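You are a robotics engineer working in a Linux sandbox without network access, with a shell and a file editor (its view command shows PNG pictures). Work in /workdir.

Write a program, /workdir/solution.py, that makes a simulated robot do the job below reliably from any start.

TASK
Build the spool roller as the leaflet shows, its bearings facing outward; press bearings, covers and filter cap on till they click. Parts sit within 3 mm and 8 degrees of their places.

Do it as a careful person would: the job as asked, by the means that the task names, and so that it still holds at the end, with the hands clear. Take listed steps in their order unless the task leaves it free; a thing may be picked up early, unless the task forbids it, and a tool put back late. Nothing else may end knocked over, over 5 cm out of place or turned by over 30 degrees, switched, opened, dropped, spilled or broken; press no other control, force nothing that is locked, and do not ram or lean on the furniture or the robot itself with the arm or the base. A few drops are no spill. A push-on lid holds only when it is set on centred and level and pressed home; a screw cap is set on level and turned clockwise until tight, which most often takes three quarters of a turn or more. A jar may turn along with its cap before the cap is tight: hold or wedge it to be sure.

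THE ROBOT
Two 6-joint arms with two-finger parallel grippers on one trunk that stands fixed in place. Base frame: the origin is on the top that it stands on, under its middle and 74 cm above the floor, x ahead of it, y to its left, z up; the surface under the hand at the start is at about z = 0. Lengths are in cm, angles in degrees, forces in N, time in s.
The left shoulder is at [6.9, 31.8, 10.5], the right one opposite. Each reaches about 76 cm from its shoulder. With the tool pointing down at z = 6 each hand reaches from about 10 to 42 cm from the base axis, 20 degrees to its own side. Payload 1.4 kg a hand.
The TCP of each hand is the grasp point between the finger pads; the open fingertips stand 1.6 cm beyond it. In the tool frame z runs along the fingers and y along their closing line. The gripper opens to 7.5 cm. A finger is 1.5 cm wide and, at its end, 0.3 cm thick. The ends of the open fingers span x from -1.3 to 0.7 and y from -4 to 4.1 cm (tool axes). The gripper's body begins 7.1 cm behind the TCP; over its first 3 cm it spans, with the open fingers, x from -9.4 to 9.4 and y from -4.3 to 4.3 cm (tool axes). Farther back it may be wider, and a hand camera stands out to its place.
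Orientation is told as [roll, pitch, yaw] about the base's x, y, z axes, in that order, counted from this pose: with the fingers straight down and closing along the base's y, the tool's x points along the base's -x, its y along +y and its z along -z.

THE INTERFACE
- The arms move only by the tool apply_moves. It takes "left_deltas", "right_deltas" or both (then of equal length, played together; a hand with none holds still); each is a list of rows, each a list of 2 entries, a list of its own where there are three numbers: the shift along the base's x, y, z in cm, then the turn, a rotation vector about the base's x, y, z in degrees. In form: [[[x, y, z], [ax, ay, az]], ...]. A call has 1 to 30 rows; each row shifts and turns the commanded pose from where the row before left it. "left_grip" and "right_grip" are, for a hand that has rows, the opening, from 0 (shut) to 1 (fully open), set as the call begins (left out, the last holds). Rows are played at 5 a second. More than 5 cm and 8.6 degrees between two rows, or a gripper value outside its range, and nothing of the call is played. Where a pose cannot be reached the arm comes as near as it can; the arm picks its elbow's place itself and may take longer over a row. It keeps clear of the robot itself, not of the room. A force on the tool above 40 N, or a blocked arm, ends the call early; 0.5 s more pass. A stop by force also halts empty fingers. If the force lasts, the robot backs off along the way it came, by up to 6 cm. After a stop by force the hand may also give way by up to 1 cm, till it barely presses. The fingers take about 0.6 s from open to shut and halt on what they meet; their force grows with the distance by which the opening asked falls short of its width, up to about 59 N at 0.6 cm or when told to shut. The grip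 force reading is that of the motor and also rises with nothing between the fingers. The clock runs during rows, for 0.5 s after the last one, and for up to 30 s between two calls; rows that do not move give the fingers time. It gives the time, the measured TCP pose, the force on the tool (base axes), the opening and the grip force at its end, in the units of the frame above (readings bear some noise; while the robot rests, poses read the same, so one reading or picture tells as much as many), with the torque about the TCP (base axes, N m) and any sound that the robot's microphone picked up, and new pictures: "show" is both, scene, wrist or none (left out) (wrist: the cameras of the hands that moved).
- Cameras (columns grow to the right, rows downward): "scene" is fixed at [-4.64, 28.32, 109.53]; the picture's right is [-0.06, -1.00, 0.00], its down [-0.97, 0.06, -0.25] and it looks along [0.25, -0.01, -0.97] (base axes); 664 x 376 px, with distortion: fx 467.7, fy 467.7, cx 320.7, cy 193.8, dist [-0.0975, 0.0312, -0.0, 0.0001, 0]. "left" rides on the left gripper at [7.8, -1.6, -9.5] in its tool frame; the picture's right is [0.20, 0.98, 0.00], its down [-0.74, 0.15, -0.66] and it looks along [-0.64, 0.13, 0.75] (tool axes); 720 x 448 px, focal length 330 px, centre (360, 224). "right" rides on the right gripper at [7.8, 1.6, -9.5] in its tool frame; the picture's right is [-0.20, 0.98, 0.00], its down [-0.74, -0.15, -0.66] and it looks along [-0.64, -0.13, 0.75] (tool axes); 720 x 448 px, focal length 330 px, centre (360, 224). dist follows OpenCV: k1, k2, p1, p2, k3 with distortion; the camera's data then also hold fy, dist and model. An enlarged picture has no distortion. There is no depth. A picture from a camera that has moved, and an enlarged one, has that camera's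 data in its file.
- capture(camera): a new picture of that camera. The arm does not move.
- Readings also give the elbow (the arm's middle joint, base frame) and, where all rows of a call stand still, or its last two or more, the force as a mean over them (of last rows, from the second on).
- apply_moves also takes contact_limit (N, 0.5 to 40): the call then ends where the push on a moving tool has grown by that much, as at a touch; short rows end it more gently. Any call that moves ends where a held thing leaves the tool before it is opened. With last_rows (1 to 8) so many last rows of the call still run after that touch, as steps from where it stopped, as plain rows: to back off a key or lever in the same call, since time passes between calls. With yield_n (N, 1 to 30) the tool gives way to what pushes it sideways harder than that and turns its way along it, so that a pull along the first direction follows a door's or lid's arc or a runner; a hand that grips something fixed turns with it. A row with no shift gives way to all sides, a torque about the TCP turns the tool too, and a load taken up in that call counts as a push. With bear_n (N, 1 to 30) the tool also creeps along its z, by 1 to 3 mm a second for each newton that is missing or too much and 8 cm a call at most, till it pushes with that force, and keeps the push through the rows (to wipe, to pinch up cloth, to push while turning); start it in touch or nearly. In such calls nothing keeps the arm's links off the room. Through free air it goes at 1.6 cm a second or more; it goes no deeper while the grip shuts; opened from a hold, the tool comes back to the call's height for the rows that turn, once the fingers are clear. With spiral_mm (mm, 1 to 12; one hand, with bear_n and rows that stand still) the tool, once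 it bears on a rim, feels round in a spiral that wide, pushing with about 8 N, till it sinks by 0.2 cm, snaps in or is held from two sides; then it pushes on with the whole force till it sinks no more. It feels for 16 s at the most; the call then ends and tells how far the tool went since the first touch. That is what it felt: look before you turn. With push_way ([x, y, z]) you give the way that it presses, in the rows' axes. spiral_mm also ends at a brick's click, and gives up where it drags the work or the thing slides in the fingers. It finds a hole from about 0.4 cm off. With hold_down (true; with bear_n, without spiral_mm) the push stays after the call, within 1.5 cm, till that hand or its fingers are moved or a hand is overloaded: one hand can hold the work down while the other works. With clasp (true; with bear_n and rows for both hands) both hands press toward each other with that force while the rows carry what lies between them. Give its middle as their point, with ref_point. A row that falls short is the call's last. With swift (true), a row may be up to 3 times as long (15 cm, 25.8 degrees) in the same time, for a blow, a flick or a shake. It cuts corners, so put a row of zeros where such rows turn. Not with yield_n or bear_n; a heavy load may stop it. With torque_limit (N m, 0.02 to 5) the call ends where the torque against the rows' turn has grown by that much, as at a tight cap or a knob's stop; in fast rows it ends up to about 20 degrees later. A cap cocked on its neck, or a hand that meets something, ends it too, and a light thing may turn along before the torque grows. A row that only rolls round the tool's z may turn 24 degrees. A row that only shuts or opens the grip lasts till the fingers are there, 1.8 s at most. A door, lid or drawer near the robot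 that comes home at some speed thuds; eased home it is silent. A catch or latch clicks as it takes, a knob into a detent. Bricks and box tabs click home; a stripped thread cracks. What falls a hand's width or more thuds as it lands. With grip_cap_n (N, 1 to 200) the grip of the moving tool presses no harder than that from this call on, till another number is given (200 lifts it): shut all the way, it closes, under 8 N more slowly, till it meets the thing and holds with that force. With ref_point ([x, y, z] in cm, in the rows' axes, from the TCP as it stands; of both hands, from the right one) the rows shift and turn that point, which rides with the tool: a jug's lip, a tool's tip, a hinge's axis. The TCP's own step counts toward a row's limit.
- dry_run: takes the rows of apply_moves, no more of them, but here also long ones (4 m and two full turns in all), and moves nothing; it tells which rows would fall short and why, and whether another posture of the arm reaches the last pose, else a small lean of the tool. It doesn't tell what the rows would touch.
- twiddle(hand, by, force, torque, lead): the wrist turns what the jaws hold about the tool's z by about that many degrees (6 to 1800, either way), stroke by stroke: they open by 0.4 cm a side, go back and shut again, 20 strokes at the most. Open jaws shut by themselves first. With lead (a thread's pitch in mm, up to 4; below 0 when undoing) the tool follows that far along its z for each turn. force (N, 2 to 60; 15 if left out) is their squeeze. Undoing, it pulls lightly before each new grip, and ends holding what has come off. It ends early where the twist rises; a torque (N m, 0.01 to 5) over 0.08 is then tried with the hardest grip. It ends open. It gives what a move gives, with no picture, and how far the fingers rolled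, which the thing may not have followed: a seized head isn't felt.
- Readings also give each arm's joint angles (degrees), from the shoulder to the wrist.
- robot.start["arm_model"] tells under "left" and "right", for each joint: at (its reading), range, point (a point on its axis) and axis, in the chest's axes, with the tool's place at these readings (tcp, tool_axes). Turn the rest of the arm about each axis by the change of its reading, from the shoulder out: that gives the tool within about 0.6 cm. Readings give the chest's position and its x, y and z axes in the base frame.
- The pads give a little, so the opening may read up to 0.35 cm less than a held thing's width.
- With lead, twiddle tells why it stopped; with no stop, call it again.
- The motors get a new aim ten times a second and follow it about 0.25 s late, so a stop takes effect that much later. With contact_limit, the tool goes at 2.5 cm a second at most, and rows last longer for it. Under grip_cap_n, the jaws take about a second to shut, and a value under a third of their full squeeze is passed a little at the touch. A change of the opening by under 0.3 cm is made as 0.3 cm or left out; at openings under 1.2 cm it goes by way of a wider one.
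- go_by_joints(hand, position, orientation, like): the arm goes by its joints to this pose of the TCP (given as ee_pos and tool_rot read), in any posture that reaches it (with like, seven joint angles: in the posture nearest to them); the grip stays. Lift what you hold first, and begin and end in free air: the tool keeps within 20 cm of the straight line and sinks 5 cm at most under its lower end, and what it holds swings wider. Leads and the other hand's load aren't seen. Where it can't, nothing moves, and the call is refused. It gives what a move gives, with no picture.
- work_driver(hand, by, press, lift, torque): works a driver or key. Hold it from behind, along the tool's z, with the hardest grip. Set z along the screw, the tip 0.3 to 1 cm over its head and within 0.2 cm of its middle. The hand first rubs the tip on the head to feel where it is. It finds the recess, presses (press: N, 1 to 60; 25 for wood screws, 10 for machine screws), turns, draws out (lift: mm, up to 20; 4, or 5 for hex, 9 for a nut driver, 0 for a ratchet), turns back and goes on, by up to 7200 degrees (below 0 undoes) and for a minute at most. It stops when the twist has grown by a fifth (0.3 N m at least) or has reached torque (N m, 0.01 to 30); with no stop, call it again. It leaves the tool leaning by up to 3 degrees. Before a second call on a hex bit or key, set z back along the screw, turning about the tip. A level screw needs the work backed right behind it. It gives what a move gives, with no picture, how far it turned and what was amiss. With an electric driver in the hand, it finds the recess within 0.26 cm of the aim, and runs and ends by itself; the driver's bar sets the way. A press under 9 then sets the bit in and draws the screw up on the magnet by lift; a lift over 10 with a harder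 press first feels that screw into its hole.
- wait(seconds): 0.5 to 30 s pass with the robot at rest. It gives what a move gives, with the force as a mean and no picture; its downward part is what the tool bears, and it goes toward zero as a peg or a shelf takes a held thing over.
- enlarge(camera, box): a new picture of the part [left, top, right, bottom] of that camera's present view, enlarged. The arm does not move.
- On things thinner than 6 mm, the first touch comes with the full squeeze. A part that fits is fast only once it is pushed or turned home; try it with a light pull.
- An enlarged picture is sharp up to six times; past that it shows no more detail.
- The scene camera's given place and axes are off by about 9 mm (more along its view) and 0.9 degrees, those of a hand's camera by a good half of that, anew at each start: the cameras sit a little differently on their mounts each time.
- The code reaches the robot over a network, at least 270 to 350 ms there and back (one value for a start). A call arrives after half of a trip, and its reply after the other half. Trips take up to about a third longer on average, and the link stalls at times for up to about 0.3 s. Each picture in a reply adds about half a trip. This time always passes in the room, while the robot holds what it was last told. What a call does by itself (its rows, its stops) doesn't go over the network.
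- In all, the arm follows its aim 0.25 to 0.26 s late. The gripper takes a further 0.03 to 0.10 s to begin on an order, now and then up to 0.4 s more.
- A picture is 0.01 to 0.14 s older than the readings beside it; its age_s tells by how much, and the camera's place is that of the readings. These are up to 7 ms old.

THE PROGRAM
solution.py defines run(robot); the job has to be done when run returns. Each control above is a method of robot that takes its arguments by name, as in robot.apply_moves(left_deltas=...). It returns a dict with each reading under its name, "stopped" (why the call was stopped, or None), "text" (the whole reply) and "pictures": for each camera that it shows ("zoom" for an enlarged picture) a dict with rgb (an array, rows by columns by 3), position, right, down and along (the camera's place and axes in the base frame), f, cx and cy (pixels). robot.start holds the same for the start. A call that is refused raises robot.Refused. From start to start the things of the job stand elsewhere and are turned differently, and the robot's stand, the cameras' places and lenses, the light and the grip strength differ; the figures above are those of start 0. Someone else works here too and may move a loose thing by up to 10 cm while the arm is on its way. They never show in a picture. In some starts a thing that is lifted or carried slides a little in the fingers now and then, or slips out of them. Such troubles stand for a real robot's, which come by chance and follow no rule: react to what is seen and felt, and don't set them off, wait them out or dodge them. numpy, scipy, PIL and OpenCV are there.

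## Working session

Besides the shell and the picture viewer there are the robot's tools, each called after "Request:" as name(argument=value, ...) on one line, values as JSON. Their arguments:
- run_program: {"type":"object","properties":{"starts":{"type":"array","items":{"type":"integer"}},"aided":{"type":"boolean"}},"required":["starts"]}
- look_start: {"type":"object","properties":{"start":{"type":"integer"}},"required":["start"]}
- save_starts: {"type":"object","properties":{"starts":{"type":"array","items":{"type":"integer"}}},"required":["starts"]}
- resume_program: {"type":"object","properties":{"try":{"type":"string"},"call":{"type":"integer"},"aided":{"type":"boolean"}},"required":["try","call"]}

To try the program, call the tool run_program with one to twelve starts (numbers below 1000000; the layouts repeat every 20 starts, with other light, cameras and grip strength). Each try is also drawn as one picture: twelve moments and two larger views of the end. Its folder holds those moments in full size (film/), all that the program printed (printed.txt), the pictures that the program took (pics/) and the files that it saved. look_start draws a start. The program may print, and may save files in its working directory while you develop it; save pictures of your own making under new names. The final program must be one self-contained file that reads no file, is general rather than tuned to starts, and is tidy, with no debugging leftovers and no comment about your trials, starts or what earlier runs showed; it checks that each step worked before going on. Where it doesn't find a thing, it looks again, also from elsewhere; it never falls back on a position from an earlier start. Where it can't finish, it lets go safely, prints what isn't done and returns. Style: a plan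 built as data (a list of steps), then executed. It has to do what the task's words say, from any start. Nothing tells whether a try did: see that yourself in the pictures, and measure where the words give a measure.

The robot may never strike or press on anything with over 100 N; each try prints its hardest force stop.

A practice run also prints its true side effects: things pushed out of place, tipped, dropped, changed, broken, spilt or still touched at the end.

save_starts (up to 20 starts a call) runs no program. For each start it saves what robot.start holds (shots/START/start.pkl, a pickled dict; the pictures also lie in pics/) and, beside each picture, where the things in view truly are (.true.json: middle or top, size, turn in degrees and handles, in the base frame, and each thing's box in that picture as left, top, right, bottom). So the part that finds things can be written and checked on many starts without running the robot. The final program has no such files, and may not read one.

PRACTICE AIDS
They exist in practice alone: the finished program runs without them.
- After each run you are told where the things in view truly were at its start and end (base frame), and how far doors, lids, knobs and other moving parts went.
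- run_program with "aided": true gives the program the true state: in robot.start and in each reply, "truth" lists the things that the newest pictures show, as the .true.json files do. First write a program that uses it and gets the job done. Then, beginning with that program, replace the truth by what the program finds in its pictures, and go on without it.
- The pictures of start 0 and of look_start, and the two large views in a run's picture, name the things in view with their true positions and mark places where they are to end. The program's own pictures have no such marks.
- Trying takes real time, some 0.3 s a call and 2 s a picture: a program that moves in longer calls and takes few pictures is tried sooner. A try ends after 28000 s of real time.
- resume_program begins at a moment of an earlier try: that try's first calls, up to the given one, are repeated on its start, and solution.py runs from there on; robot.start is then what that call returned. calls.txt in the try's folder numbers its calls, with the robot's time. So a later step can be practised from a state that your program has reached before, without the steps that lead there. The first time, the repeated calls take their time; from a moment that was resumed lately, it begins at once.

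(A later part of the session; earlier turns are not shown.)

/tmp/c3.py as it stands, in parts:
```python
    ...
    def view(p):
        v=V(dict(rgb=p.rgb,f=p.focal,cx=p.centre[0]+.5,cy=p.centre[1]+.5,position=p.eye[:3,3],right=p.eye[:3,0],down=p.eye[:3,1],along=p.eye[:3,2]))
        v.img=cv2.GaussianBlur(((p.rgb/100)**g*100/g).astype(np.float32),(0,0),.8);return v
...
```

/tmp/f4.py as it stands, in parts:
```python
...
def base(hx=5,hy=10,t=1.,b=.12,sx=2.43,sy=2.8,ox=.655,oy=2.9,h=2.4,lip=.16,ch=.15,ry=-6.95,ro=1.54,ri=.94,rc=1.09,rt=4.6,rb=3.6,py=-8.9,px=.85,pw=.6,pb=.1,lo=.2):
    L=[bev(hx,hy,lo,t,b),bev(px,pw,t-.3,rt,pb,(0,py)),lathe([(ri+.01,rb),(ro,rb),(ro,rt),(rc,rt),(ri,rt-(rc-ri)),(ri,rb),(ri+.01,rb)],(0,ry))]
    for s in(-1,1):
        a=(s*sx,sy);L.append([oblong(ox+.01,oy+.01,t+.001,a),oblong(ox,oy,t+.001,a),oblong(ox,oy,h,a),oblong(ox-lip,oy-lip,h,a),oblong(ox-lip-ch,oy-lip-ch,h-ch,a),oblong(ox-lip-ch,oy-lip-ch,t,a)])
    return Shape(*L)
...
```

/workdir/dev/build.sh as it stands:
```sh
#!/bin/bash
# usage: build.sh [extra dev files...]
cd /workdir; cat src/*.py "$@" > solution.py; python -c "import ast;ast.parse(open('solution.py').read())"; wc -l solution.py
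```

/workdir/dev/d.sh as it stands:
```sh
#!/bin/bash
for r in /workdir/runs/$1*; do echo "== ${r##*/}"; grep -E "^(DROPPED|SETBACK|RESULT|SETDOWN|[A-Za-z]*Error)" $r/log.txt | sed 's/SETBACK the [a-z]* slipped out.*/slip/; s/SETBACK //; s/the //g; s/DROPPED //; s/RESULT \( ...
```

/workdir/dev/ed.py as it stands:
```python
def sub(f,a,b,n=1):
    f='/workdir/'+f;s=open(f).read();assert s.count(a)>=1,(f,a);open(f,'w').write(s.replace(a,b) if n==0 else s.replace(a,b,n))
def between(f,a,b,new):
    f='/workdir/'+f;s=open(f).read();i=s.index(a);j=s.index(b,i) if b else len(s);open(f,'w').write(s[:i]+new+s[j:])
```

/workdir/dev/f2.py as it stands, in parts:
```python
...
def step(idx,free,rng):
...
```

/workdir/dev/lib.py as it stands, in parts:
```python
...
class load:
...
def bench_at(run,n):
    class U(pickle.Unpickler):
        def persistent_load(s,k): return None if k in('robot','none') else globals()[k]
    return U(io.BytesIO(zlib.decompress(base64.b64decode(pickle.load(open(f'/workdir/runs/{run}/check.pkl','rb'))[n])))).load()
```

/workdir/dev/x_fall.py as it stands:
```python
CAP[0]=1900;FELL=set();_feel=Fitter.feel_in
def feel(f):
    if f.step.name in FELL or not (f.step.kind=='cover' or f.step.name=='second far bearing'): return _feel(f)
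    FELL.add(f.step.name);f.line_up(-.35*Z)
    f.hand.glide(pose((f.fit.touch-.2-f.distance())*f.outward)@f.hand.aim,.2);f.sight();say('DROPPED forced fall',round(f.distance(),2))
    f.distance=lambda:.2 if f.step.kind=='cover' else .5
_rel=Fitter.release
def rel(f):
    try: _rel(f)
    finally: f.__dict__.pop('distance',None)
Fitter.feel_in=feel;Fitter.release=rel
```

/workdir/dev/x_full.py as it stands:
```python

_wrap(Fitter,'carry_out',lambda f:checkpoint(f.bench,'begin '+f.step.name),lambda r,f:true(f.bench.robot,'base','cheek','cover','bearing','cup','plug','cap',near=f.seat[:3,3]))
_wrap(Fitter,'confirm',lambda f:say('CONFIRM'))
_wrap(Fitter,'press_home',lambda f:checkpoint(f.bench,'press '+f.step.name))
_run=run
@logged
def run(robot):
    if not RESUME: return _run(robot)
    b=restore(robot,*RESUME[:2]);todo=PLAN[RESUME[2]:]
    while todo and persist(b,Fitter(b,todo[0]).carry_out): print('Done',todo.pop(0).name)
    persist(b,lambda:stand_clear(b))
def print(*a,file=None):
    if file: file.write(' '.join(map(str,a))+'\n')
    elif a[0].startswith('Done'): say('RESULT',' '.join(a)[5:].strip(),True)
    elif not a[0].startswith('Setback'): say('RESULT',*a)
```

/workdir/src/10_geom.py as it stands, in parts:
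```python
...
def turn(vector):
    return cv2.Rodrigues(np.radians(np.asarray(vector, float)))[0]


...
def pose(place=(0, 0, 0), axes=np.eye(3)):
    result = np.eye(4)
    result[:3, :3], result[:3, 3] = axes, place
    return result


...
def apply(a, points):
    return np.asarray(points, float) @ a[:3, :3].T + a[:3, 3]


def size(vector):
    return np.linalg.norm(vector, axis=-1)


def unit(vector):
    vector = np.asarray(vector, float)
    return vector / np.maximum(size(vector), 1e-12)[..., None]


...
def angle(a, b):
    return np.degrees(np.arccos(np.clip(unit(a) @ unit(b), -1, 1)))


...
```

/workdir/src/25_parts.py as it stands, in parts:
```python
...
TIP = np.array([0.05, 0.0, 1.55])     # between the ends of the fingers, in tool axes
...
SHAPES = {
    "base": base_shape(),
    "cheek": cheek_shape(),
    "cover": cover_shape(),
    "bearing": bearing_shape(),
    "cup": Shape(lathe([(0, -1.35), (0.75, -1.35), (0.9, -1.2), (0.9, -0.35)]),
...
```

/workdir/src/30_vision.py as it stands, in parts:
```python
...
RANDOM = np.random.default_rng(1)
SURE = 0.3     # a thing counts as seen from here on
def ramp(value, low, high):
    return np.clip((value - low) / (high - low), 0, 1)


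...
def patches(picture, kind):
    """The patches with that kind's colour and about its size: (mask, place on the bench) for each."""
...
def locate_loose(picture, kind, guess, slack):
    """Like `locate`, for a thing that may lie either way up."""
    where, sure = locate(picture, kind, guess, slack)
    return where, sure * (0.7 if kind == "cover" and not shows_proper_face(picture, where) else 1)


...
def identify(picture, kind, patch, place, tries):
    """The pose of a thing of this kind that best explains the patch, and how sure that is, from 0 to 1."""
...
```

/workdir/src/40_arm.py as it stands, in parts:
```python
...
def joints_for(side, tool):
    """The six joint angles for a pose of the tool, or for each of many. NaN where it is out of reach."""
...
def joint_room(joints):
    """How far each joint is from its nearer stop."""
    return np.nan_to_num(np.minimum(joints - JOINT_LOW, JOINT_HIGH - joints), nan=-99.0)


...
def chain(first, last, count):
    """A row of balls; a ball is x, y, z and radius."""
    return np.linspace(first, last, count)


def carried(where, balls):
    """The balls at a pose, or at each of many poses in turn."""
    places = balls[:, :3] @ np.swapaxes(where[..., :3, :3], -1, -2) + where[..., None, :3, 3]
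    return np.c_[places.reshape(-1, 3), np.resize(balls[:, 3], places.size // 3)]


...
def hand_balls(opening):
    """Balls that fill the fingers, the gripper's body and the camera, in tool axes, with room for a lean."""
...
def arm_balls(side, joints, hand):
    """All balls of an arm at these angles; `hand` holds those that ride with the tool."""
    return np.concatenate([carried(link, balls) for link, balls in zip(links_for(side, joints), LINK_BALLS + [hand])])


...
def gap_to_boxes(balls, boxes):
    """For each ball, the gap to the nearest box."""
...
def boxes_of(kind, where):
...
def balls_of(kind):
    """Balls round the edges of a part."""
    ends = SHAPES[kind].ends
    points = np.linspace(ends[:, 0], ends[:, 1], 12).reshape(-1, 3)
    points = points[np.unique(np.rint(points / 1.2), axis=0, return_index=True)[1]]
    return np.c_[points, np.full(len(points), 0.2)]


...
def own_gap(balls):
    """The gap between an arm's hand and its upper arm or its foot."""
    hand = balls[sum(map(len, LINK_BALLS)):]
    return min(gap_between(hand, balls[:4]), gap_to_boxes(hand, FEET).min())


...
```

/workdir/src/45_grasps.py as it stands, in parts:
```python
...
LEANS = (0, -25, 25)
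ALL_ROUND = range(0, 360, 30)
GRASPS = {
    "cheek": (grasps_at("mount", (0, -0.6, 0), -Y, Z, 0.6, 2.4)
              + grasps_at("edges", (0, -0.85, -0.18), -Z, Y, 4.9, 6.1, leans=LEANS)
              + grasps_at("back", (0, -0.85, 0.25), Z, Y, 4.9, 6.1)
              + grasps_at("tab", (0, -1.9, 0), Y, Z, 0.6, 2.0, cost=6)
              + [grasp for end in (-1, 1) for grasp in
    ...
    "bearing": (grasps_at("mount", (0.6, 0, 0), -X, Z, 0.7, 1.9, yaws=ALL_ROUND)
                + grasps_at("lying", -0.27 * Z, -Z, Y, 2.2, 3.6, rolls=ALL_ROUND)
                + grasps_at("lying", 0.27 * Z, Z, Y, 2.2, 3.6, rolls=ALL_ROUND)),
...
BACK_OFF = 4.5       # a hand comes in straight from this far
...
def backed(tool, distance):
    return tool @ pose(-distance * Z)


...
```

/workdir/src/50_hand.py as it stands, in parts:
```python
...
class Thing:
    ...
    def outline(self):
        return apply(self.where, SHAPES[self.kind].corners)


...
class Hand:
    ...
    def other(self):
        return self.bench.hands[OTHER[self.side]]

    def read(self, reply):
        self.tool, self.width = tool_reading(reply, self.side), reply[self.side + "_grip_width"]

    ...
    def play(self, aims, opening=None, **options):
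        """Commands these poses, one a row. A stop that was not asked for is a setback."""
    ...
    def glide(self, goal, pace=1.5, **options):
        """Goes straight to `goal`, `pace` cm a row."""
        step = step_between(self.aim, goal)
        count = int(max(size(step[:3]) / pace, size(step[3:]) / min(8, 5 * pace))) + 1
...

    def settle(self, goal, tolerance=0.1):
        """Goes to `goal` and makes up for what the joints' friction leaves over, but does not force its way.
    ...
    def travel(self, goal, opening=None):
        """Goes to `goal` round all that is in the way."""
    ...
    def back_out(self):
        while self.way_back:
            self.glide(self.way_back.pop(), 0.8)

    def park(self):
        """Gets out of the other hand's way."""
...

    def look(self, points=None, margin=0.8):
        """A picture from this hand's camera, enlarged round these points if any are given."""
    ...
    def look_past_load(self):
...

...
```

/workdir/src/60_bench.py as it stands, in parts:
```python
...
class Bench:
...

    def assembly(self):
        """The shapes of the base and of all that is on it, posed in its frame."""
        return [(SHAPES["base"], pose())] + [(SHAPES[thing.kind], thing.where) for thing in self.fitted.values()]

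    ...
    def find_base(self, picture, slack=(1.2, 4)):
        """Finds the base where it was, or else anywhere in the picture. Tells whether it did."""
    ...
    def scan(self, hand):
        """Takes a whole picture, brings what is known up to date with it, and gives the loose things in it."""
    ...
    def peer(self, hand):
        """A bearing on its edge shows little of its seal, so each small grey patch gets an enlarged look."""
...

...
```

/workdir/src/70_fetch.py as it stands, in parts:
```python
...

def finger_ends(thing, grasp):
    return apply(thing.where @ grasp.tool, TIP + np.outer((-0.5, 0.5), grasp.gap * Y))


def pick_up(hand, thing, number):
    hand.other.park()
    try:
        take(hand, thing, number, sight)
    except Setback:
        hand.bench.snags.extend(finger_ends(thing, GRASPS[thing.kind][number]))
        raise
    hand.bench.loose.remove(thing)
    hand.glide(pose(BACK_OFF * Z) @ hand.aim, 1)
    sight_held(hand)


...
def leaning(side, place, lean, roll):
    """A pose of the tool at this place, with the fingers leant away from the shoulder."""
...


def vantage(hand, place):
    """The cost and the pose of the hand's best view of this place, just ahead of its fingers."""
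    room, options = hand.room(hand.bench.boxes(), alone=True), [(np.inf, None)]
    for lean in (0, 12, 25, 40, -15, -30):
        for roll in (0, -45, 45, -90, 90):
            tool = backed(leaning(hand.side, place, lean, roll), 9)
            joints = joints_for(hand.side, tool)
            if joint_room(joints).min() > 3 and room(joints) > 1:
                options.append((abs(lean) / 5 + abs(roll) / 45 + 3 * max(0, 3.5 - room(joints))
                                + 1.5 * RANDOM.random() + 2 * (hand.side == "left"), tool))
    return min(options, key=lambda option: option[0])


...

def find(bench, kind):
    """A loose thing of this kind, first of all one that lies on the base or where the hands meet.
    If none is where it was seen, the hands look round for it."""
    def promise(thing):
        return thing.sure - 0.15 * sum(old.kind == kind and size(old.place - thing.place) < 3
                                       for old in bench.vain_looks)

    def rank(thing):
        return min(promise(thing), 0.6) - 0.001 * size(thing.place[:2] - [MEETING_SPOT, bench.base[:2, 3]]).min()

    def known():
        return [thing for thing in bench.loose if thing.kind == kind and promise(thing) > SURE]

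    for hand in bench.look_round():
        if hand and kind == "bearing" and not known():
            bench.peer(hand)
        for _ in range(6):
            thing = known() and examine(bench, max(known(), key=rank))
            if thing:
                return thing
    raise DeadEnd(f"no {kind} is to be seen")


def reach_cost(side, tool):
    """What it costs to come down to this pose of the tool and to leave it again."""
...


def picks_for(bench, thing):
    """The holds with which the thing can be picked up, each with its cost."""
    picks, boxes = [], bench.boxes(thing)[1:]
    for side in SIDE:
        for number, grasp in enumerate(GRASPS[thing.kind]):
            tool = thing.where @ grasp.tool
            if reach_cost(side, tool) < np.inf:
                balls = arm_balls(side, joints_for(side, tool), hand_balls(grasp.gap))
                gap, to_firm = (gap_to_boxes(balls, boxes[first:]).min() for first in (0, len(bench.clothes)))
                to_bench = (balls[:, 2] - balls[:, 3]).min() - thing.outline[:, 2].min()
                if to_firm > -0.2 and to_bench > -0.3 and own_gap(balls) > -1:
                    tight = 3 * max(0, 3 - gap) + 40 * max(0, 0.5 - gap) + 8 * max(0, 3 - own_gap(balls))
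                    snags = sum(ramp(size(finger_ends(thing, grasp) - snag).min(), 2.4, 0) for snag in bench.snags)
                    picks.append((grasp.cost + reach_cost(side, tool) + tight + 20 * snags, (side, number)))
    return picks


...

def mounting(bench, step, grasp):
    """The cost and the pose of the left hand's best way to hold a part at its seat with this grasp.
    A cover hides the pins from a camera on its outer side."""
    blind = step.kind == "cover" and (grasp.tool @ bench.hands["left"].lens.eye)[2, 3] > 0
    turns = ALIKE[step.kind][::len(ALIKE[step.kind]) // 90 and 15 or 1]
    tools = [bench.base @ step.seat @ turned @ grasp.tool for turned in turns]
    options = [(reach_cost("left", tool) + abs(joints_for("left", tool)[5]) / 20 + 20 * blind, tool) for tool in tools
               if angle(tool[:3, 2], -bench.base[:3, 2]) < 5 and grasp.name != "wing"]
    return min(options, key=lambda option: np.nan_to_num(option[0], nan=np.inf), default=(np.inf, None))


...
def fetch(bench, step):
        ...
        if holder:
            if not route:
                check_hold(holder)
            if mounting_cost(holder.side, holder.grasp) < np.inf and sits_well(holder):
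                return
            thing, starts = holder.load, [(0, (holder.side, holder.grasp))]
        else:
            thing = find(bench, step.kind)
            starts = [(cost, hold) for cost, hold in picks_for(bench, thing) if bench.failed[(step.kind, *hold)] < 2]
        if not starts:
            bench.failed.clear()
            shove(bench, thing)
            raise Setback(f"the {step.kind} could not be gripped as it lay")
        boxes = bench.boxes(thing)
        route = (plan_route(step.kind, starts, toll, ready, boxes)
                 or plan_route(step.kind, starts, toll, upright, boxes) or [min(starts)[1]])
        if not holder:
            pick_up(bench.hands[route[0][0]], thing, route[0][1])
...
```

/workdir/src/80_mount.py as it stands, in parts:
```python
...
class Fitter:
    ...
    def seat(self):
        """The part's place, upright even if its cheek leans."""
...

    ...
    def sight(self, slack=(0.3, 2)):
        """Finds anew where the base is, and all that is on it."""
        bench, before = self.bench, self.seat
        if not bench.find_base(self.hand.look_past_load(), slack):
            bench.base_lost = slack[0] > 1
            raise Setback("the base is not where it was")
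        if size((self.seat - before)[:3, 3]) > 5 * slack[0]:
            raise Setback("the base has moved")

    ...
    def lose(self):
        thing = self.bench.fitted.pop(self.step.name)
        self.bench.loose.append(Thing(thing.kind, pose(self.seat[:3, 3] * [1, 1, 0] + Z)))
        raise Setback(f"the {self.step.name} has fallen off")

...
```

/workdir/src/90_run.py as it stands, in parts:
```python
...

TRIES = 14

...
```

```bash
cd /workdir && python3 - <<'E'
exec(open('/workdir/dev/ed.py').read())
F='src/70_fetch.py'
between(F,'def vantage(hand, place):','def find(bench, kind):','''def is_hidden(hand, tool, place, boxes):
    """Whether one of the boxes stands between this place and the camera, with the hand at that pose."""
    eye = (tool @ hand.lens.eye)[:3, 3]
    return gap_to_boxes(chain((*(place + 2.5 * unit(eye - place)), 0.6), (*eye, 0.2), 30), boxes).min() < 0


def vantages(hand, thing):
    """Yields the hand's views of the thing, just ahead of the fingers: the cost, the tool's pose and the hand."""
    room, place = hand.room(hand.bench.boxes(), alone=True), thing.place * [1, 1, 0] + 0.5 * Z
    for lean in (0, 12, 25, 40, -15, -30):
        for roll in (0, -45, 45, -90, 90):
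            tool = backed(leaning(hand.side, place + 1.5 * Z, lean, roll), 9)
            joints = joints_for(hand.side, tool)
            if joint_room(joints).min() > 3 and room(joints) > 1:
                cost = abs(lean) / 5 + abs(roll) / 45 + 3 * max(0, 3.5 - room(joints)) + 2 * (hand.side == "left")
                hidden = is_hidden(hand, tool, place, hand.bench.boxes(thing))
                yield cost + 8 * hidden + 1.5 * RANDOM.random(), tool, hand


def make_out(hand, kind, place):
    """The thing of this kind that the hand's camera shows near that place, with its exact pose, or None."""
    def nearby(things):
        return [new for new in things if new.kind == kind and size((new.place - place)[:2]) < 5]

    bench = hand.bench
    seen = nearby(bench.scan(hand)) or nearby(bench.peer(hand) if kind == "bearing" else [])
    for new in sorted(seen, key=lambda new: size(new.place - place)):
        picture = hand.look(new.outline, 1.2)
        results = [identify(picture, kind, patch, at, 2) for patch, at in patches(picture, kind)
                   if size(at - new.place) < 3.5] + [locate_loose(picture, kind, new.where, (0.4, 8))]
        enough = SURE if new.sure > 0.55 else 0.4
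        new.where, new.sure = max(results, key=lambda result: result[1])
        if new.sure > enough:
            return new
        bench.loose.remove(new)
    return None


def examine(bench, thing):
    """Has a close look where the thing is believed to be; from up to three sides, if the belief is firm."""
    views = sorted((view for hand in bench.hands.values() for view in vantages(hand, thing)), key=lambda view: view[0])
    found, looks = None, 3 if thing.sure > 0.65 else 1
    while views and looks and not found:
        _, tool, hand = views[0]
        hand.other.park()
        hand.travel(tool, 1.5)
        bench.forget(thing)
        found = make_out(hand, thing.kind, thing.place)
        views, looks = [view for view in views if angle(view[1][:3, 0], tool[:3, 0]) > 70], looks - 1
    if not found:
        bench.forget(thing)
        bench.vain_looks.append(thing)
    return found


''')
sub('src/60_bench.py','''    def assembly(self):''','''    def forget(self, thing):
        self.loose = [other for other in self.loose if other is not thing]

    def assembly(self):''')
between(F,'def picks_for(bench, thing):','def mounting(','''def picks_for(bench, thing, where):
    """The holds with which the thing can be picked up from that pose, each with its cost."""
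    picks, boxes, lowest = [], bench.boxes(thing)[1:], apply(where, SHAPES[thing.kind].corners)[:, 2].min()
    firm = boxes[len(bench.clothes):]
    for side, hand in bench.hands.items():
        for number, grasp in enumerate(GRASPS[thing.kind]):
            tool = where @ grasp.tool
            if reach_cost(side, tool) == np.inf:
                continue
            balls = arm_balls(side, joints_for(side, tool), hand_balls(grasp.gap))
            gap, to_bench = gap_to_boxes(balls, boxes).min(), (balls[:, 2] - balls[:, 3]).min() - lowest
            if gap_to_boxes(balls, firm).min() > -0.25 and to_bench > -0.3 and own_gap(balls) > -1:
                tight = 3 * max(0, 3 - gap) + 40 * max(0, 0.5 - gap) + 8 * max(0, 3 - own_gap(balls))
                snags = sum(ramp(size(finger_ends(where, grasp) - snag).min(), 2.4, 0) for snag in bench.snags)
                if not is_hidden(hand, tool, where[:3, 3], firm):
                    picks.append((grasp.cost + reach_cost(side, tool) + tight + 20 * snags, (side, number)))
    return picks


# A stroke of the shut fingers from `first` to `last`, beside a thing or on top of it. `after` is the thing's new pose.
Stroke = namedtuple("Stroke", "merit hand first last on_top after")


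def random_stroke(hand, thing):
    """A stroke that moves the thing, or None if it has no room. A long thing turns if it is moved by an end."""
    others, own, shut = hand.bench.boxes(thing)[1:], boxes_of(thing.kind, thing.where), hand_balls(0.3)
    way, on_top = turn(RANDOM.uniform(0, 360) * Z) @ X, RANDOM.random() < 0.3
    spot = apply(thing.where, RANDOM.choice((-4, 0, 4)) * X * (thing.kind in ("cheek", "cover")))
    swing = turn(6 * np.cross(spot - thing.place, way) * Z)
    after = pose(thing.place + (3 - 0.3 * size(spot - thing.place)) * way, swing @ thing.where[:3, :3])
    spot[2] = thing.outline[:, 2].min() + 0.4
    tool = leaning(hand.side, spot, RANDOM.choice((0, 0, 15, 30)), RANDOM.uniform(-110, 110)) @ pose(-TIP)
    while on_top and gap_to_boxes(carried(tool, shut), own).min() < 0.6:
        tool[2, 3] += 0.2
    tools = np.array([pose(far * way) @ tool for far in ((0, 2, 4) if on_top else (-3.5, -1, 1.2))])
    cost = max(reach_cost(hand.side, tool) for tool in tools)
    if cost == np.inf:
        return None
    gap = min(gap_to_boxes(carried(tools, shut), others).min(), gap_to_boxes(carried(tools[0], shut), own).min(),
              *(own_gap(arm_balls(hand.side, joints, shut)) for joints in joints_for(hand.side, tools)))
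    room = gap_to_boxes(carried(after, balls_of(thing.kind)), others).min()
    merit = 5 * min(gap, 0.8) - cost / 4 + min(room, 6) + 3 * min(room, 0) - 2 * max(0, abs(after[0, 3] - 27) - 12)
    return Stroke(merit + RANDOM.random(), hand, tools[0], tools[-1], on_top, after) if gap > 0.1 else None


def shove(bench, thing):
    """Pushes or drags a thing that cannot be gripped to where it can be, or at least toward free room."""
    def promise(stroke):
        pick = min(picks_for(bench, thing, stroke.after), default=[100])[0]
        return stroke.merit - 0.1 * pick + angle(stroke.after[:3, 0], thing.where[:3, 0]) / 12

    strokes = list(filter(None, (random_stroke(hand, thing) for hand in 600 * list(bench.hands.values()))))
    if not strokes or thing.sure < 0.45:
        bench.vain_looks.append(thing)
        return
    stroke = max(sorted(strokes, key=lambda stroke: -stroke.merit)[:40], key=promise)
    hand, before = stroke.hand, thing.place
    hand.other.park()
    hand.travel(backed(stroke.first, BACK_OFF), 0.3)
    if not is_hidden(hand, hand.tool, thing.place, bench.boxes(thing)):
        sight(hand, thing, (1.2, 5))
    first = pose(thing.place - before) @ stroke.first
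    hand.way_back = [backed(first, BACK_OFF)]
    hand.settle(first, 0.15)
    touch = {"bear_n": 2} if stroke.on_top else {"contact_limit": 8}
    if stroke.on_top:
        hand.play([hand.aim] * 10, **touch)
    hand.glide(pose((stroke.last - stroke.first)[:3, 3]) @ hand.aim, 0.4, **touch)
    hand.way_back = [backed(hand.aim, BACK_OFF + stroke.on_top)]
    hand.back_out()
    hand.aim, thing.where, thing.sure = hand.tool, stroke.after, 1.0


''')
sub(F,'''def finger_ends(thing, grasp):
    return apply(thing.where @ grasp.tool,''','''def finger_ends(where, grasp):
    return apply(where @ grasp.tool,''')
sub(F,'finger_ends(thing, GRASPS','finger_ends(thing.where, GRASPS')
sub(F,'''            starts = [(cost, hold) for cost, hold in picks_for(bench, thing) if bench.failed[(step.kind, *hold)] < 2]
''','''            starts = [(cost, hold) for cost, hold in picks_for(bench, thing, thing.where)
                      if bench.failed[(step.kind, *hold)] < 2]
''')
sub('src/45_grasps.py','2.2, 3.6, rolls=ALL_ROUND)','2.2, 3.6, rolls=ALL_ROUND, leans=LEANS)',0)
M='src/80_mount.py'
sub(M,'''        bench, before = self.bench, self.seat
        if not bench.find_base(self.hand.look_past_load(), slack):
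''','''        bench, before, picture = self.bench, self.seat, self.hand.look_past_load()
        if not bench.find_base(picture, slack):
            if self.step.name == next(reversed(bench.fitted), None) and bench.clicks == self.clicks:
                thing = bench.fitted.pop(self.step.name)     # perhaps it is only this part that is missing
                if bench.find_base(picture, slack):
                    self.lose()
                bench.fitted[self.step.name] = thing
''')
sub(M,'''        thing = self.bench.fitted.pop(self.step.name)
        self.bench.loose.append(Thing(thing.kind, pose(self.seat[:3, 3] * [1, 1, 0] + Z)))
''','''        self.bench.fitted.pop(self.step.name, None)
        place = (self.seat[:3, 3] + 2 * self.outward) * [1, 1, 0] + Z
        self.bench.loose.append(Thing(self.step.kind, pose(place, self.seat[:3, :3])))
''')
sub('src/90_run.py','TRIES = 14','TRIES = 20')
E
dev/tl.sh 028_start41 "press filter cap" 170 | grep -A2 -B1 bear_n | head; sed -n '/^def plan_route/,$p' src/45_grasps.py
```

```text
 #821 t1354 l 2 [28.93 9.04 10.49] err [-.01 .01 .18] F [-.6 -.4 .3] w .23 .0 
 #822 t1359 l 20 () {'bear_n': 30} [28.65 9.06 9.19] err [-.29 .03 -1.12] F [1.2 3.6 29.2] w .23 .7 heard: snap
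 #823 t1362 l 12 [29.06 9.26 12.75] err [.17 .1 -1.16] F [-1.3 1. -1.2] w .23 .0 
TRUE [('r cup', [28.7, 9.1, 5.0], 0, 18.0), (' plug', [28.7, 9.1, 6.2], 1, 55.0), ('aring', [25.5, 14.3, 4.2], 87, 95.0), ('aring', [32.0, 14.3, 4.2], 93, 58.0), ('r cap'
def plan_route(kind, starts, toll, end_cost, boxes):
    """The best chain of holds (side, grasp number) from one of the `starts` (cost, hold); or None.
    `toll(hold)` is the cost of taking a hold, `end_cost(route)` that of ending with this route."""
    queue, routes, reached = [(cost + toll(hold), [hold]) for cost, hold in starts], [], set()
    heapq.heapify(queue)

    @lru_cache(None)
    def meeting_cost(*holds):
        return find_meeting(kind, {side: GRASPS[kind][number] for side, number in holds}, boxes, 2)[1]

    while queue and len(routes) < 8:
        cost, route = heapq.heappop(queue)
        total = cost + end_cost(route)
        for pair in zip(route, route[1:]):
            total += meeting_cost(*pair) if total < np.inf else 0
        if total < np.inf:
            routes.append((total, route))
        elif len(route) < 3 and route[-1] not in reached:
            reached.add(route[-1])
            side, number = route[-1]
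            for taking, more in takers(kind, number):
                heapq.heappush(queue, (cost + more + toll((OTHER[side], taking)), route + [(OTHER[side], taking)]))
    return min(routes)[1] if routes else None
```

```bash
cd /workdir; sed -i 's/picks_for(\(b\|bench\),\([a-z]*\))/picks_for(\1,\2,\2.where)/' dev/t_*.py; cat > /tmp/t.py <<'E'
exec(open('/workdir/dev/lib.py').read())
H=is_hidden
for d in sorted(glob.glob('/workdir/runs/0[23]*')):
    run=d.split('/')[-1];C=pickle.load(open(d+'/check.pkl','rb'));b=bench_at(run,min(C));b.snags=[];o=[]
    for t in b.loose:
        if t.sure<.45: continue
        is_hidden=H;a=min(picks_for(b,t,t.where),default=[999])[0]
        is_hidden=lambda *a:False;c=min(picks_for(b,t,t.where),default=[999])[0]
        if a>c+1: o.append('%s %.0f>%.0f'%(t.kind,c,a))
    if o: print(run,o)
is_hidden=H
for run in ('033_start50','033_start57'):
  C=pickle.load(open(f'/workdir/runs/{run}/check.pkl','rb'));b=bench_at(run,max(C));b.fitted.pop('near cover',None)
  for kind,w in (('cover',pose((-5.8,2.8,1.1),turn(90*Z)@turn(174*X))),('cover',pose((5.8,2.8,1.1),turn(90*Z)@turn(186*X))),('cover',pose((-5.9,2.8,1.2),turn(90*Z)@turn(147*X))),('cover',pose((-5.9,2.8,1.2),turn(90*Z)@turn(-147*X))),('cover',pose((-4.6,2.8,2.4),turn(90*Z)@turn(-90*X))),('bearing',pose((6,7,.9),turn(30*Y))),('bearing',pose((6.5,3,.35))),('bearing',pose((0,3,1.35))),('bearing',pose((4.2,3,1.35)))):
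    t=Thing(kind,b.base@w);t0=time.time()
    print(kind,w[:3,3],[(round(c),h[0][0],GRASPS[kind][h[1]].name) for c,h in sorted(picks_for(b,t,t.where))[:2]],end=' ')
    S=list(filter(None,(random_stroke(h,t) for h in 600*list(b.hands.values()))))
    pk=lambda s:min(picks_for(b,t,s.after),default=[100])[0]
    if S:
        s=max(sorted(S,key=lambda s:-s.merit)[:40],key=lambda s:s.merit-.1*pk(s)+angle(s.after[:3,0],t.where[:3,0])/12)
        print(len(S),s.hand.side,'top' if s.on_top else 'side',apply(s.first,TIP)-t.place,(s.last-s.first)[:2,3],'pick %.0f'%pk(s),end='')
    print(' t%.0f'%(time.time()-t0))
E
python3 /tmp/t.py
```

```text
029_start44 ['cap 19>42']
cover [-5.8  2.8  1.1] [] 62 left top [ 0.08 -4.    0.87] [-3.48 -1.96] pick 36 t7
cover [5.8 2.8 1.1] [(40, 'l', 'back'), (46, 'l', 'back')] 72 left top [ 0.08 -4.    1.06] [ 3.72 -1.47] pick 8 t6
cover [-5.9  2.8  1.2] [] 75 left top [0.   0.   1.41] [-3.98  0.44] pick 100 t9
cover [-5.9  2.8  1.2] [] 79 left top [0.   0.   1.42] [-3.55 -1.84] pick 100 t7
cover [-4.6  2.8  2.4] [(45, 'l', 'narrow'), (55, 'l', 'narrow')] 41 left top [0.   0.   2.15] [-3.06 -2.58] pick 14 t7
bearing [6.  7.  0.9] [(47, 'l', 'lying')] 78 left top [0.   0.   1.53] [1.9  3.52] pick 32 t8
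bearing [6.5  3.   0.35] [(32, 'l', 'lying')] 99 left top [0.   0.   1.02] [ 3.28 -2.29] pick 4 t9
bearing [0.   3.   1.35] []  t6
bearing [4.2  3.   1.35] [] 20 left top [0.   0.   1.02] [ 3.92 -0.78] pick 6 t6
cover [-5.8  2.8  1.1] [] 9 left top [ 0.2  -4.    1.07] [-1.72  3.61] pick 46 t5
cover [5.8 2.8 1.1] [(39, 'l', 'back'), (40, 'l', 'back')] 65 left top [-0.2   4.    1.08] [ 3.86 -1.06] pick 6 t6
cover [-5.9  2.8  1.2] [] 33 left top [-0.2   4.    1.43] [-3.74 -1.42] pick 100 t5
cover [-5.9  2.8  1.2] [] 28 left top [ 0.2  -4.    1.42] [-3.99 -0.24] pick 100 t5
cover [-4.6  2.8  2.4] [(45, 'l', 'narrow'), (46, 'l', 'narrow')] 13 left top [0.   0.   2.18] [-2.07  3.42] pick 12 t5
bearing [6.  7.  0.9] [(32, 'l', 'lying'), (35, 'l', 'lying')] 102 left top [0.   0.   1.56] [ 4. -0.] pick 8 t5
bearing [6.5  3.   0.35] [(32, 'l', 'lying'), (57, 'l', 'lying')] 165 left top [0.   0.   1.03] [3.99 0.21] pick 0 t6
bearing [0.   3.   1.35] [] 2 left top [0.   0.   1.03] [ 0.21 -3.99] pick 100 t5
bearing [4.2  3.   1.35] [] 50 left top [0.   0.   1.03] [ 3.71 -1.5 ] pick 5 t7
```

```bash
cd /workdir; sed -i 's/CAP\[0\]=1900/CAP[0]=1700/' dev/x_fall.py; dev/build.sh dev/x_log.py dev/x_full.py dev/x_fall.py; python3 -m pyflakes solution.py 2>/dev/null | head -5
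```

```text
2130 solution.py
```

Request:
run_program(starts=[49,50,53,55,57], aided=true)

```text
start 49: the program ran to its end; ended at 1752 s after 1175 calls; force stops 0; side effects: none; picture: runs/034_start49/film.png
truly, at the start (base frame, cm): roller cheek middle [26.0, 47.5, 2.6], turned -90.0 degrees; roller cheek middle [39.4, 49.2, 2.3], turned 160.0 degrees; filter cup middle [29.9, 66.3, 1.4], turned 112.0 degrees; felt plug middle [36.6, 39.3, 2.1], turned -58.0 degrees; skate bearing middle [24.3, 9.0, 2.0], turned -90.0 degrees; skate bearing middle [24.3, 3.3, 2.0], turned -90.0 degrees; bearing cover middle [38.1, -6.5, 1.5], turned 131.0 degrees; skate bearing middle [24.3, -2.4, 2.0], turned -90.0 degrees; skate bearing middle [24.3, -8.1, 2.0], turned -90.0 degrees; bearing cover middle [38.7, 7.4, 2.1], turned 68.0 degrees; filter cap middle [20.0, 47.5, 1.7], turned 169.0 degrees; blue shorts middle [43.9, -27.2, 3.2], its own corners (two of the hem, then the upper outer ends) [[39.9, -32.0, 0.1], [50.9, -30.1, 0.1], [52.6, -32.3, 2.6], [39.6, -36.3, 0.5]], the middle of its top edge [52.4, -28.0, 4.5], 19% lying open; roller base middle [28.8, 26.0, 2.3], turned -90.0 degrees; roller leaflet middle [59.1, 22.0, 13.3], turned -91.0 degrees; cheek board middle [30.8, 51.5, 0.8], turned -90.0 degrees; bearing board middle [30.8, 0.5, 1.0], turned -90.0 degrees
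truly, at the end (base frame, cm): roller cheek middle [25.5, 28.9, 3.4], turned -89.0 degrees; roller cheek middle [31.9, 29.0, 3.4], turned 91.0 degrees; filter cup middle [29.9, 66.3, 1.4], turned 112.0 degrees; felt plug middle [36.6, 39.3, 2.1], turned -58.0 degrees; skate bearing middle [32.0, 24.5, 4.2], turned 89.0 degrees; skate bearing middle [25.4, 33.4, 4.2], turned 162.0 degrees; bearing cover middle [38.1, -6.5, 1.5], turned 131.0 degrees; skate bearing middle [25.5, 24.4, 4.2], turned 136.0 degrees; skate bearing middle [33.4, 32.9, 2.1], turned -88.0 degrees; bearing cover middle [24.4, 28.9, 4.1], turned -89.0 degrees; filter cap middle [20.0, 47.5, 1.7], turned 169.0 degrees; roller base middle [28.7, 26.2, 2.3], turned -89.0 degrees; cheek board middle [30.8, 51.5, 0.8], turned -90.0 degrees; blue shorts middle [43.9, -27.2, 3.2], its own corners (two of the hem, then the upper outer ends) [[39.9, -32.0, 0.1], [50.9, -30.1, 0.1], [52.6, -32.3, 2.6], [39.6, -36.3, 0.5]], the middle of its top edge [52.4, -28.0, 4.5], 19% lying open; bearing board middle [30.8, 0.5, 1.0], turned -90.0 degrees; roller leaflet middle [59.1, 22.0, 13.3], turned -91.0 degrees

start 50: the program ran to its end; ended at 2960 s after 1609 calls; force stops 0; side effects: none; picture: runs/034_start50/film.png
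truly, at the start (base frame, cm): roller cheek middle [26.0, 37.5, 2.6], turned -90.0 degrees; roller cheek middle [35.9, 40.7, 2.5], turned 103.0 degrees; filter cup middle [36.8, 50.0, 2.2], turned -90.0 degrees; felt plug middle [38.8, 24.0, 1.3], turned 116.0 degrees; skate bearing middle [24.3, -1.0, 2.0], turned -90.0 degrees; skate bearing middle [24.3, -6.7, 2.0], turned -90.0 degrees; bearing cover middle [40.2, -14.5, 1.5], turned -21.0 degrees; skate bearing middle [24.3, -12.4, 2.0], turned -90.0 degrees; skate bearing middle [24.3, -18.1, 2.0], turned -90.0 degrees; bearing cover middle [34.8, -21.3, 1.5], turned -1.0 degrees; filter cap middle [19.9, 44.4, 1.7], turned -179.0 degrees; blue shorts middle [43.9, -37.2, 3.2], its own corners (two of the hem, then the upper outer ends) [[39.9, -42.0, 0.1], [50.9, -40.1, 0.1], [52.6, -42.3, 2.6], [39.6, -46.3, 0.5]], the middle of its top edge [52.4, -38.0, 4.5], 19% lying open; roller leaflet middle [55.4, 27.5, 13.3], turned -91.0 degrees; cheek board middle [30.8, 41.5, 0.8], turned -90.0 degrees; roller base middle [28.8, 16.0, 2.3], turned -90.0 degrees; bearing board middle [30.8, -9.5, 1.0], turned -90.0 degrees
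truly, at the end (base frame, cm): roller cheek middle [25.8, 18.7, 3.4], turned -89.0 degrees; roller cheek middle [32.1, 18.9, 3.4], turned 91.0 degrees; filter cup middle [36.8, 50.0, 2.2], turned -90.0 degrees; felt plug middle [38.8, 24.0, 1.3], turned 116.0 degrees; skate bearing middle [25.8, 14.2, 4.2], turned -95.0 degrees; skate bearing middle [25.6, 23.2, 4.2], turned 99.0 degrees; bearing cover middle [23.0, 19.4, 0.7], turned -86.0 degrees; skate bearing middle [32.1, 23.4, 4.2], turned 93.0 degrees; bearing cover middle [24.7, 18.7, 4.1], turned 91.0 degrees; filter cap middle [19.9, 44.4, 1.7], turned -179.0 degrees; cheek board middle [30.8, 41.5, 0.8], turned -90.0 degrees; bearing board middle [30.8, -9.5, 1.0], turned -90.0 degrees; roller base middle [29.0, 16.0, 2.3], turned -89.0 degrees; blue shorts middle [43.9, -37.2, 3.2], its own corners (two of the hem, then the upper outer ends) [[39.9, -42.0, 0.1], [50.9, -40.1, 0.1], [52.6, -42.3, 2.6], [39.6, -46.3, 0.5]], the middle of its top edge [52.4, -38.0, 4.5], 19% lying open; roller leaflet middle [55.4, 27.5, 13.3], turned -91.0 degrees; yellow t-shirt middle [42.9, 67.6, 3.5], its own corners (two of the hem, then the upper outer ends) [[36.9, 65.2, 0.1], [42.0, 69.9, 0.1], [53.5, 66.5, 0.1], [45.4, 63.7, 0.1]], the middle of its top edge [44.5, 65.5, 7.7], 17% lying open

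start 53: the program ran to its end; ended at 1297 s after 661 calls; force stops 0; side effects: none; picture: runs/034_start53/film.png
truly, at the start (base frame, cm): roller cheek middle [28.2, 34.6, 2.5], turned 81.0 degrees; roller cheek middle [42.1, 50.2, 1.6], turned 102.0 degrees; filter cup middle [33.2, 56.2, 1.4], turned 38.0 degrees; felt plug middle [21.1, 48.5, 2.1], turned -76.0 degrees; skate bearing middle [24.3, -1.0, 2.0], turned -90.0 degrees; skate bearing middle [24.3, -6.7, 2.0], turned -90.0 degrees; bearing cover middle [31.0, -6.5, 2.3], turned -90.0 degrees; skate bearing middle [24.3, -12.4, 2.0], turned -90.0 degrees; skate bearing middle [24.3, -18.1, 2.0], turned -90.0 degrees; bearing cover middle [41.3, -4.4, 1.4], turned -52.0 degrees; filter cap middle [19.7, 43.8, 1.7], turned 52.0 degrees; blue shorts middle [43.9, -37.2, 3.2], its own corners (two of the hem, then the upper outer ends) [[39.9, -42.0, 0.1], [50.9, -40.1, 0.1], [52.6, -42.3, 2.6], [39.6, -46.3, 0.5]], the middle of its top edge [52.4, -38.0, 4.5], 19% lying open; cheek board middle [30.8, 41.5, 0.8], turned -90.0 degrees; yellow t-shirt middle [42.9, 67.6, 3.5], its own corners (two of the hem, then the upper outer ends) [[36.9, 65.2, 0.1], [42.0, 69.9, 0.1], [53.5, 66.5, 0.1], [45.4, 63.7, 0.1]], the middle of its top edge [44.5, 65.5, 7.7], 17% lying open; bearing board middle [30.8, -9.5, 1.0], turned -90.0 degrees
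truly, at the end (base frame, cm): roller cheek middle [26.8, 18.9, 3.4], turned -93.0 degrees; roller cheek middle [33.1, 18.5, 3.4], turned 87.0 degrees; filter cup middle [33.2, 56.2, 1.4], turned 38.0 degrees; skate bearing middle [26.5, 14.4, 4.2], turned 92.0 degrees; skate bearing middle [27.0, 23.4, 4.2], turned -122.0 degrees; bearing cover middle [23.4, 20.2, 1.5], turned 45.0 degrees; skate bearing middle [24.3, -12.4, 2.0], turned -90.0 degrees; skate bearing middle [24.3, -18.1, 2.0], turned -90.0 degrees; bearing cover middle [25.2, 18.5, 2.9], turned 92.0 degrees; filter cap middle [19.7, 43.8, 1.7], turned 52.0 degrees; cheek board middle [30.8, 41.5, 0.8], turned -90.0 degrees; bearing board middle [30.8, -9.5, 1.0], turned -90.0 degrees; roller base middle [29.8, 15.9, 2.3], turned -93.0 degrees; blue shorts middle [43.9, -37.2, 3.2], its own corners (two of the hem, then the upper outer ends) [[39.9, -42.0, 0.1], [50.9, -40.1, 0.1], [52.6, -42.3, 2.6], [39.6, -46.3, 0.5]], the middle of its top edge [52.4, -38.0, 4.5], 19% lying open; roller leaflet middle [59.6, 24.8, 13.3], turned -86.0 degrees; yellow t-shirt middle [42.9, 67.6, 3.5], its own corners (two of the hem, then the upper outer ends) [[36.9, 65.2, 0.1], [42.0, 69.9, 0.1], [53.5, 66.5, 0.1], [45.4, 63.7, 0.1]], the middle of its top edge [44.5, 65.5, 7.7], 17% lying open

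start 55: the program ran to its end; ended at 1752 s after 1157 calls; force stops 0; side effects: none; picture: runs/034_start55/film.png
truly, at the start (base frame, cm): roller cheek middle [19.7, 47.2, 1.6], turned -90.0 degrees; roller cheek middle [41.2, 46.5, 2.0], turned 157.0 degrees; filter cup middle [42.3, 63.4, 1.4], turned 161.0 degrees; felt plug middle [18.7, 61.8, 1.0], turned -90.0 degrees; skate bearing middle [24.3, 9.0, 2.0], turned -90.0 degrees; skate bearing middle [24.3, 3.3, 2.0], turned -90.0 degrees; bearing cover middle [33.1, -5.9, 1.5], turned 60.0 degrees; skate bearing middle [24.3, -2.4, 2.0], turned -90.0 degrees; skate bearing middle [24.3, -8.1, 2.0], turned -90.0 degrees; bearing cover middle [40.2, 8.6, 1.8], turned -122.0 degrees; filter cap middle [35.8, 54.8, 2.0], turned 151.0 degrees; blue shorts middle [43.9, -27.2, 3.2], its own corners (two of the hem, then the upper outer ends) [[39.9, -32.0, 0.1], [50.9, -30.1, 0.1], [52.6, -32.3, 2.6], [39.6, -36.3, 0.5]], the middle of its top edge [52.4, -28.0, 4.5], 19% lying open; cheek board middle [30.8, 51.5, 0.8], turned -90.0 degrees; yellow t-shirt middle [42.9, 77.6, 3.5], its own corners (two of the hem, then the upper outer ends) [[36.9, 75.2, 0.1], [42.0, 79.9, 0.1], [53.5, 76.5, 0.1], [45.4, 73.7, 0.1]], the middle of its top edge [44.5, 75.5, 7.7], 17% lying open; bearing board middle [30.8, 0.5, 1.0], turned -90.0 degrees; roller base middle [28.8, 26.0, 2.3], turned -90.0 degrees
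truly, at the end (base frame, cm): roller cheek middle [32.3, 28.8, 3.4], turned 88.0 degrees; roller cheek middle [26.0, 28.9, 3.4], turned -92.0 degrees; filter cup middle [42.3, 63.4, 1.4], turned 161.0 degrees; skate bearing middle [32.2, 24.3, 4.2], turned 86.0 degrees; skate bearing middle [26.0, 33.4, 4.2], turned 87.0 degrees; bearing cover middle [22.4, 28.5, 0.9], turned -90.0 degrees; skate bearing middle [25.8, 24.4, 4.2], turned 135.0 degrees; skate bearing middle [32.3, 33.5, 1.4], turned 48.0 degrees; bearing cover middle [24.9, 29.0, 4.1], turned -92.0 degrees; filter cap middle [29.6, 58.3, 2.0], turned 151.0 degrees; roller base middle [29.0, 26.0, 2.3], turned -92.0 degrees; cheek board middle [30.8, 51.5, 0.8], turned -90.0 degrees; blue shorts middle [43.9, -27.2, 3.2], its own corners (two of the hem, then the upper outer ends) [[39.9, -32.0, 0.1], [50.9, -30.1, 0.1], [52.6, -32.3, 2.6], [39.6, -36.3, 0.5]], the middle of its top edge [52.4, -28.0, 4.5], 19% lying open; bearing board middle [30.8, 0.5, 1.0], turned -90.0 degrees; roller leaflet middle [60.7, 23.6, 13.3], turned -90.0 degrees

start 57: the program ran to its end; ended at 1543 s after 947 calls; force stops 0; side effects: none; picture: runs/034_start57/film.png
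truly, at the start (base frame, cm): roller cheek middle [21.2, 44.0, 2.0], turned -171.0 degrees; roller cheek middle [41.8, 40.0, 1.7], turned 47.0 degrees; filter cup middle [39.7, 59.8, 2.2], turned -141.0 degrees; felt plug middle [21.6, 51.4, 2.1], turned 32.0 degrees; skate bearing middle [24.3, 9.0, 2.0], turned -90.0 degrees; skate bearing middle [24.3, 3.3, 2.0], turned -90.0 degrees; bearing cover middle [39.5, -0.7, 1.5], turned -159.0 degrees; skate bearing middle [24.3, -2.4, 2.0], turned -90.0 degrees; skate bearing middle [24.3, -8.1, 2.0], turned -90.0 degrees; bearing cover middle [42.4, 10.8, 1.2], turned 118.0 degrees; filter cap middle [33.1, 65.0, 1.7], turned 47.0 degrees; blue shorts middle [43.9, -27.2, 3.2], its own corners (two of the hem, then the upper outer ends) [[39.9, -32.0, 0.1], [50.9, -30.1, 0.1], [52.6, -32.3, 2.6], [39.6, -36.3, 0.5]], the middle of its top edge [52.4, -28.0, 4.5], 19% lying open; roller base middle [28.8, 26.0, 2.3], turned -90.0 degrees; roller leaflet middle [60.5, 24.8, 13.3], turned -89.0 degrees; cheek board middle [30.4, 51.2, 0.8], turned -88.0 degrees; bearing board middle [30.8, 0.5, 1.0], turned -90.0 degrees
truly, at the end (base frame, cm): roller cheek middle [32.2, 28.9, 3.4], turned 89.0 degrees; roller cheek middle [25.9, 28.9, 3.4], turned -91.0 degrees; filter cup middle [39.7, 59.8, 2.2], turned -141.0 degrees; felt plug middle [21.6, 51.4, 2.1], turned 32.0 degrees; skate bearing middle [32.2, 24.4, 4.2], turned -92.0 degrees; skate bearing middle [25.7, 24.4, 4.2], turned 176.0 degrees; bearing cover middle [39.5, -0.7, 1.5], turned -159.0 degrees; skate bearing middle [25.8, 33.4, 4.2], turned 170.0 degrees; skate bearing middle [33.5, 33.7, 2.1], turned 78.0 degrees; bearing cover middle [24.8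, 29.0, 4.1], turned -91.0 degrees; filter cap middle [33.1, 65.0, 1.7], turned 47.0 degrees; roller base middle [29.0, 26.1, 2.3], turned -91.0 degrees; cheek board middle [30.4, 51.2, 0.8], turned -88.0 degrees; blue shorts middle [43.9, -27.2, 3.2], its own corners (two of the hem, then the upper outer ends) [[39.9, -32.0, 0.1], [50.9, -30.1, 0.1], [52.6, -32.3, 2.6], [39.6, -36.3, 0.5]], the middle of its top edge [52.4, -28.0, 4.5], 19% lying open; bearing board middle [30.8, 0.5, 1.0], turned -90.0 degrees; roller leaflet middle [60.5, 24.8, 13.3], turned -89.0 degrees
```

```bash
cd /workdir && dev/d.sh 034 | grep -v "^OK"
```

```text
== 034_start49
forced fall 0.68|near cover has fallen off|3x cover could not be gripped as it lay|OK near cover
forced fall 1.56|second far bearing has fallen off|RESULT Giving up: no bearing is to be seen|RESULT Not done: second far bearing far cover filter cup fel|
== 034_start50
2x slip|OK second near bearing
forced fall 0.64|near cover has fallen off|cover is not where it was|OK near cover
stopped in row 2 left hand: held thing left tool; commanded |first far bearing has fallen off|bearing could not be gripped as it lay|first far bearing has fallen off|OK first far bearing
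3x base is not where it was|OK second far bearing
15x cover could not be gripped as it lay|fingers did not close on cover as they should|4x cover could not be gripped as it lay|RESULT Not done: far cover filter cup felt plug filter cap|
== 034_start53
forced fall 0.68|near cover has fallen off|cover is not where it was|near cover has fallen off|cover is not where it was|RESULT Giving up: no cover is to be seen|RESULT Not done: near cover first far bearing second far bea|
== 034_start55
forced fall 0.67|near cover has fallen off|cover is not where it was|OK near cover
forced fall 1.67|second far bearing has fallen off|bearing could not be gripped as it lay|RESULT Giving up: no bearing is to be seen|RESULT Not done: second far bearing far cover filter cup fel|
== 034_start57
forced fall 0.61|near cover has fallen off|OK near cover
forced fall 1.41|second far bearing has fallen off|left hand finds no way|RESULT Giving up: no bearing is to be seen|RESULT Not done: second far bearing far cover filter cup fel|
```

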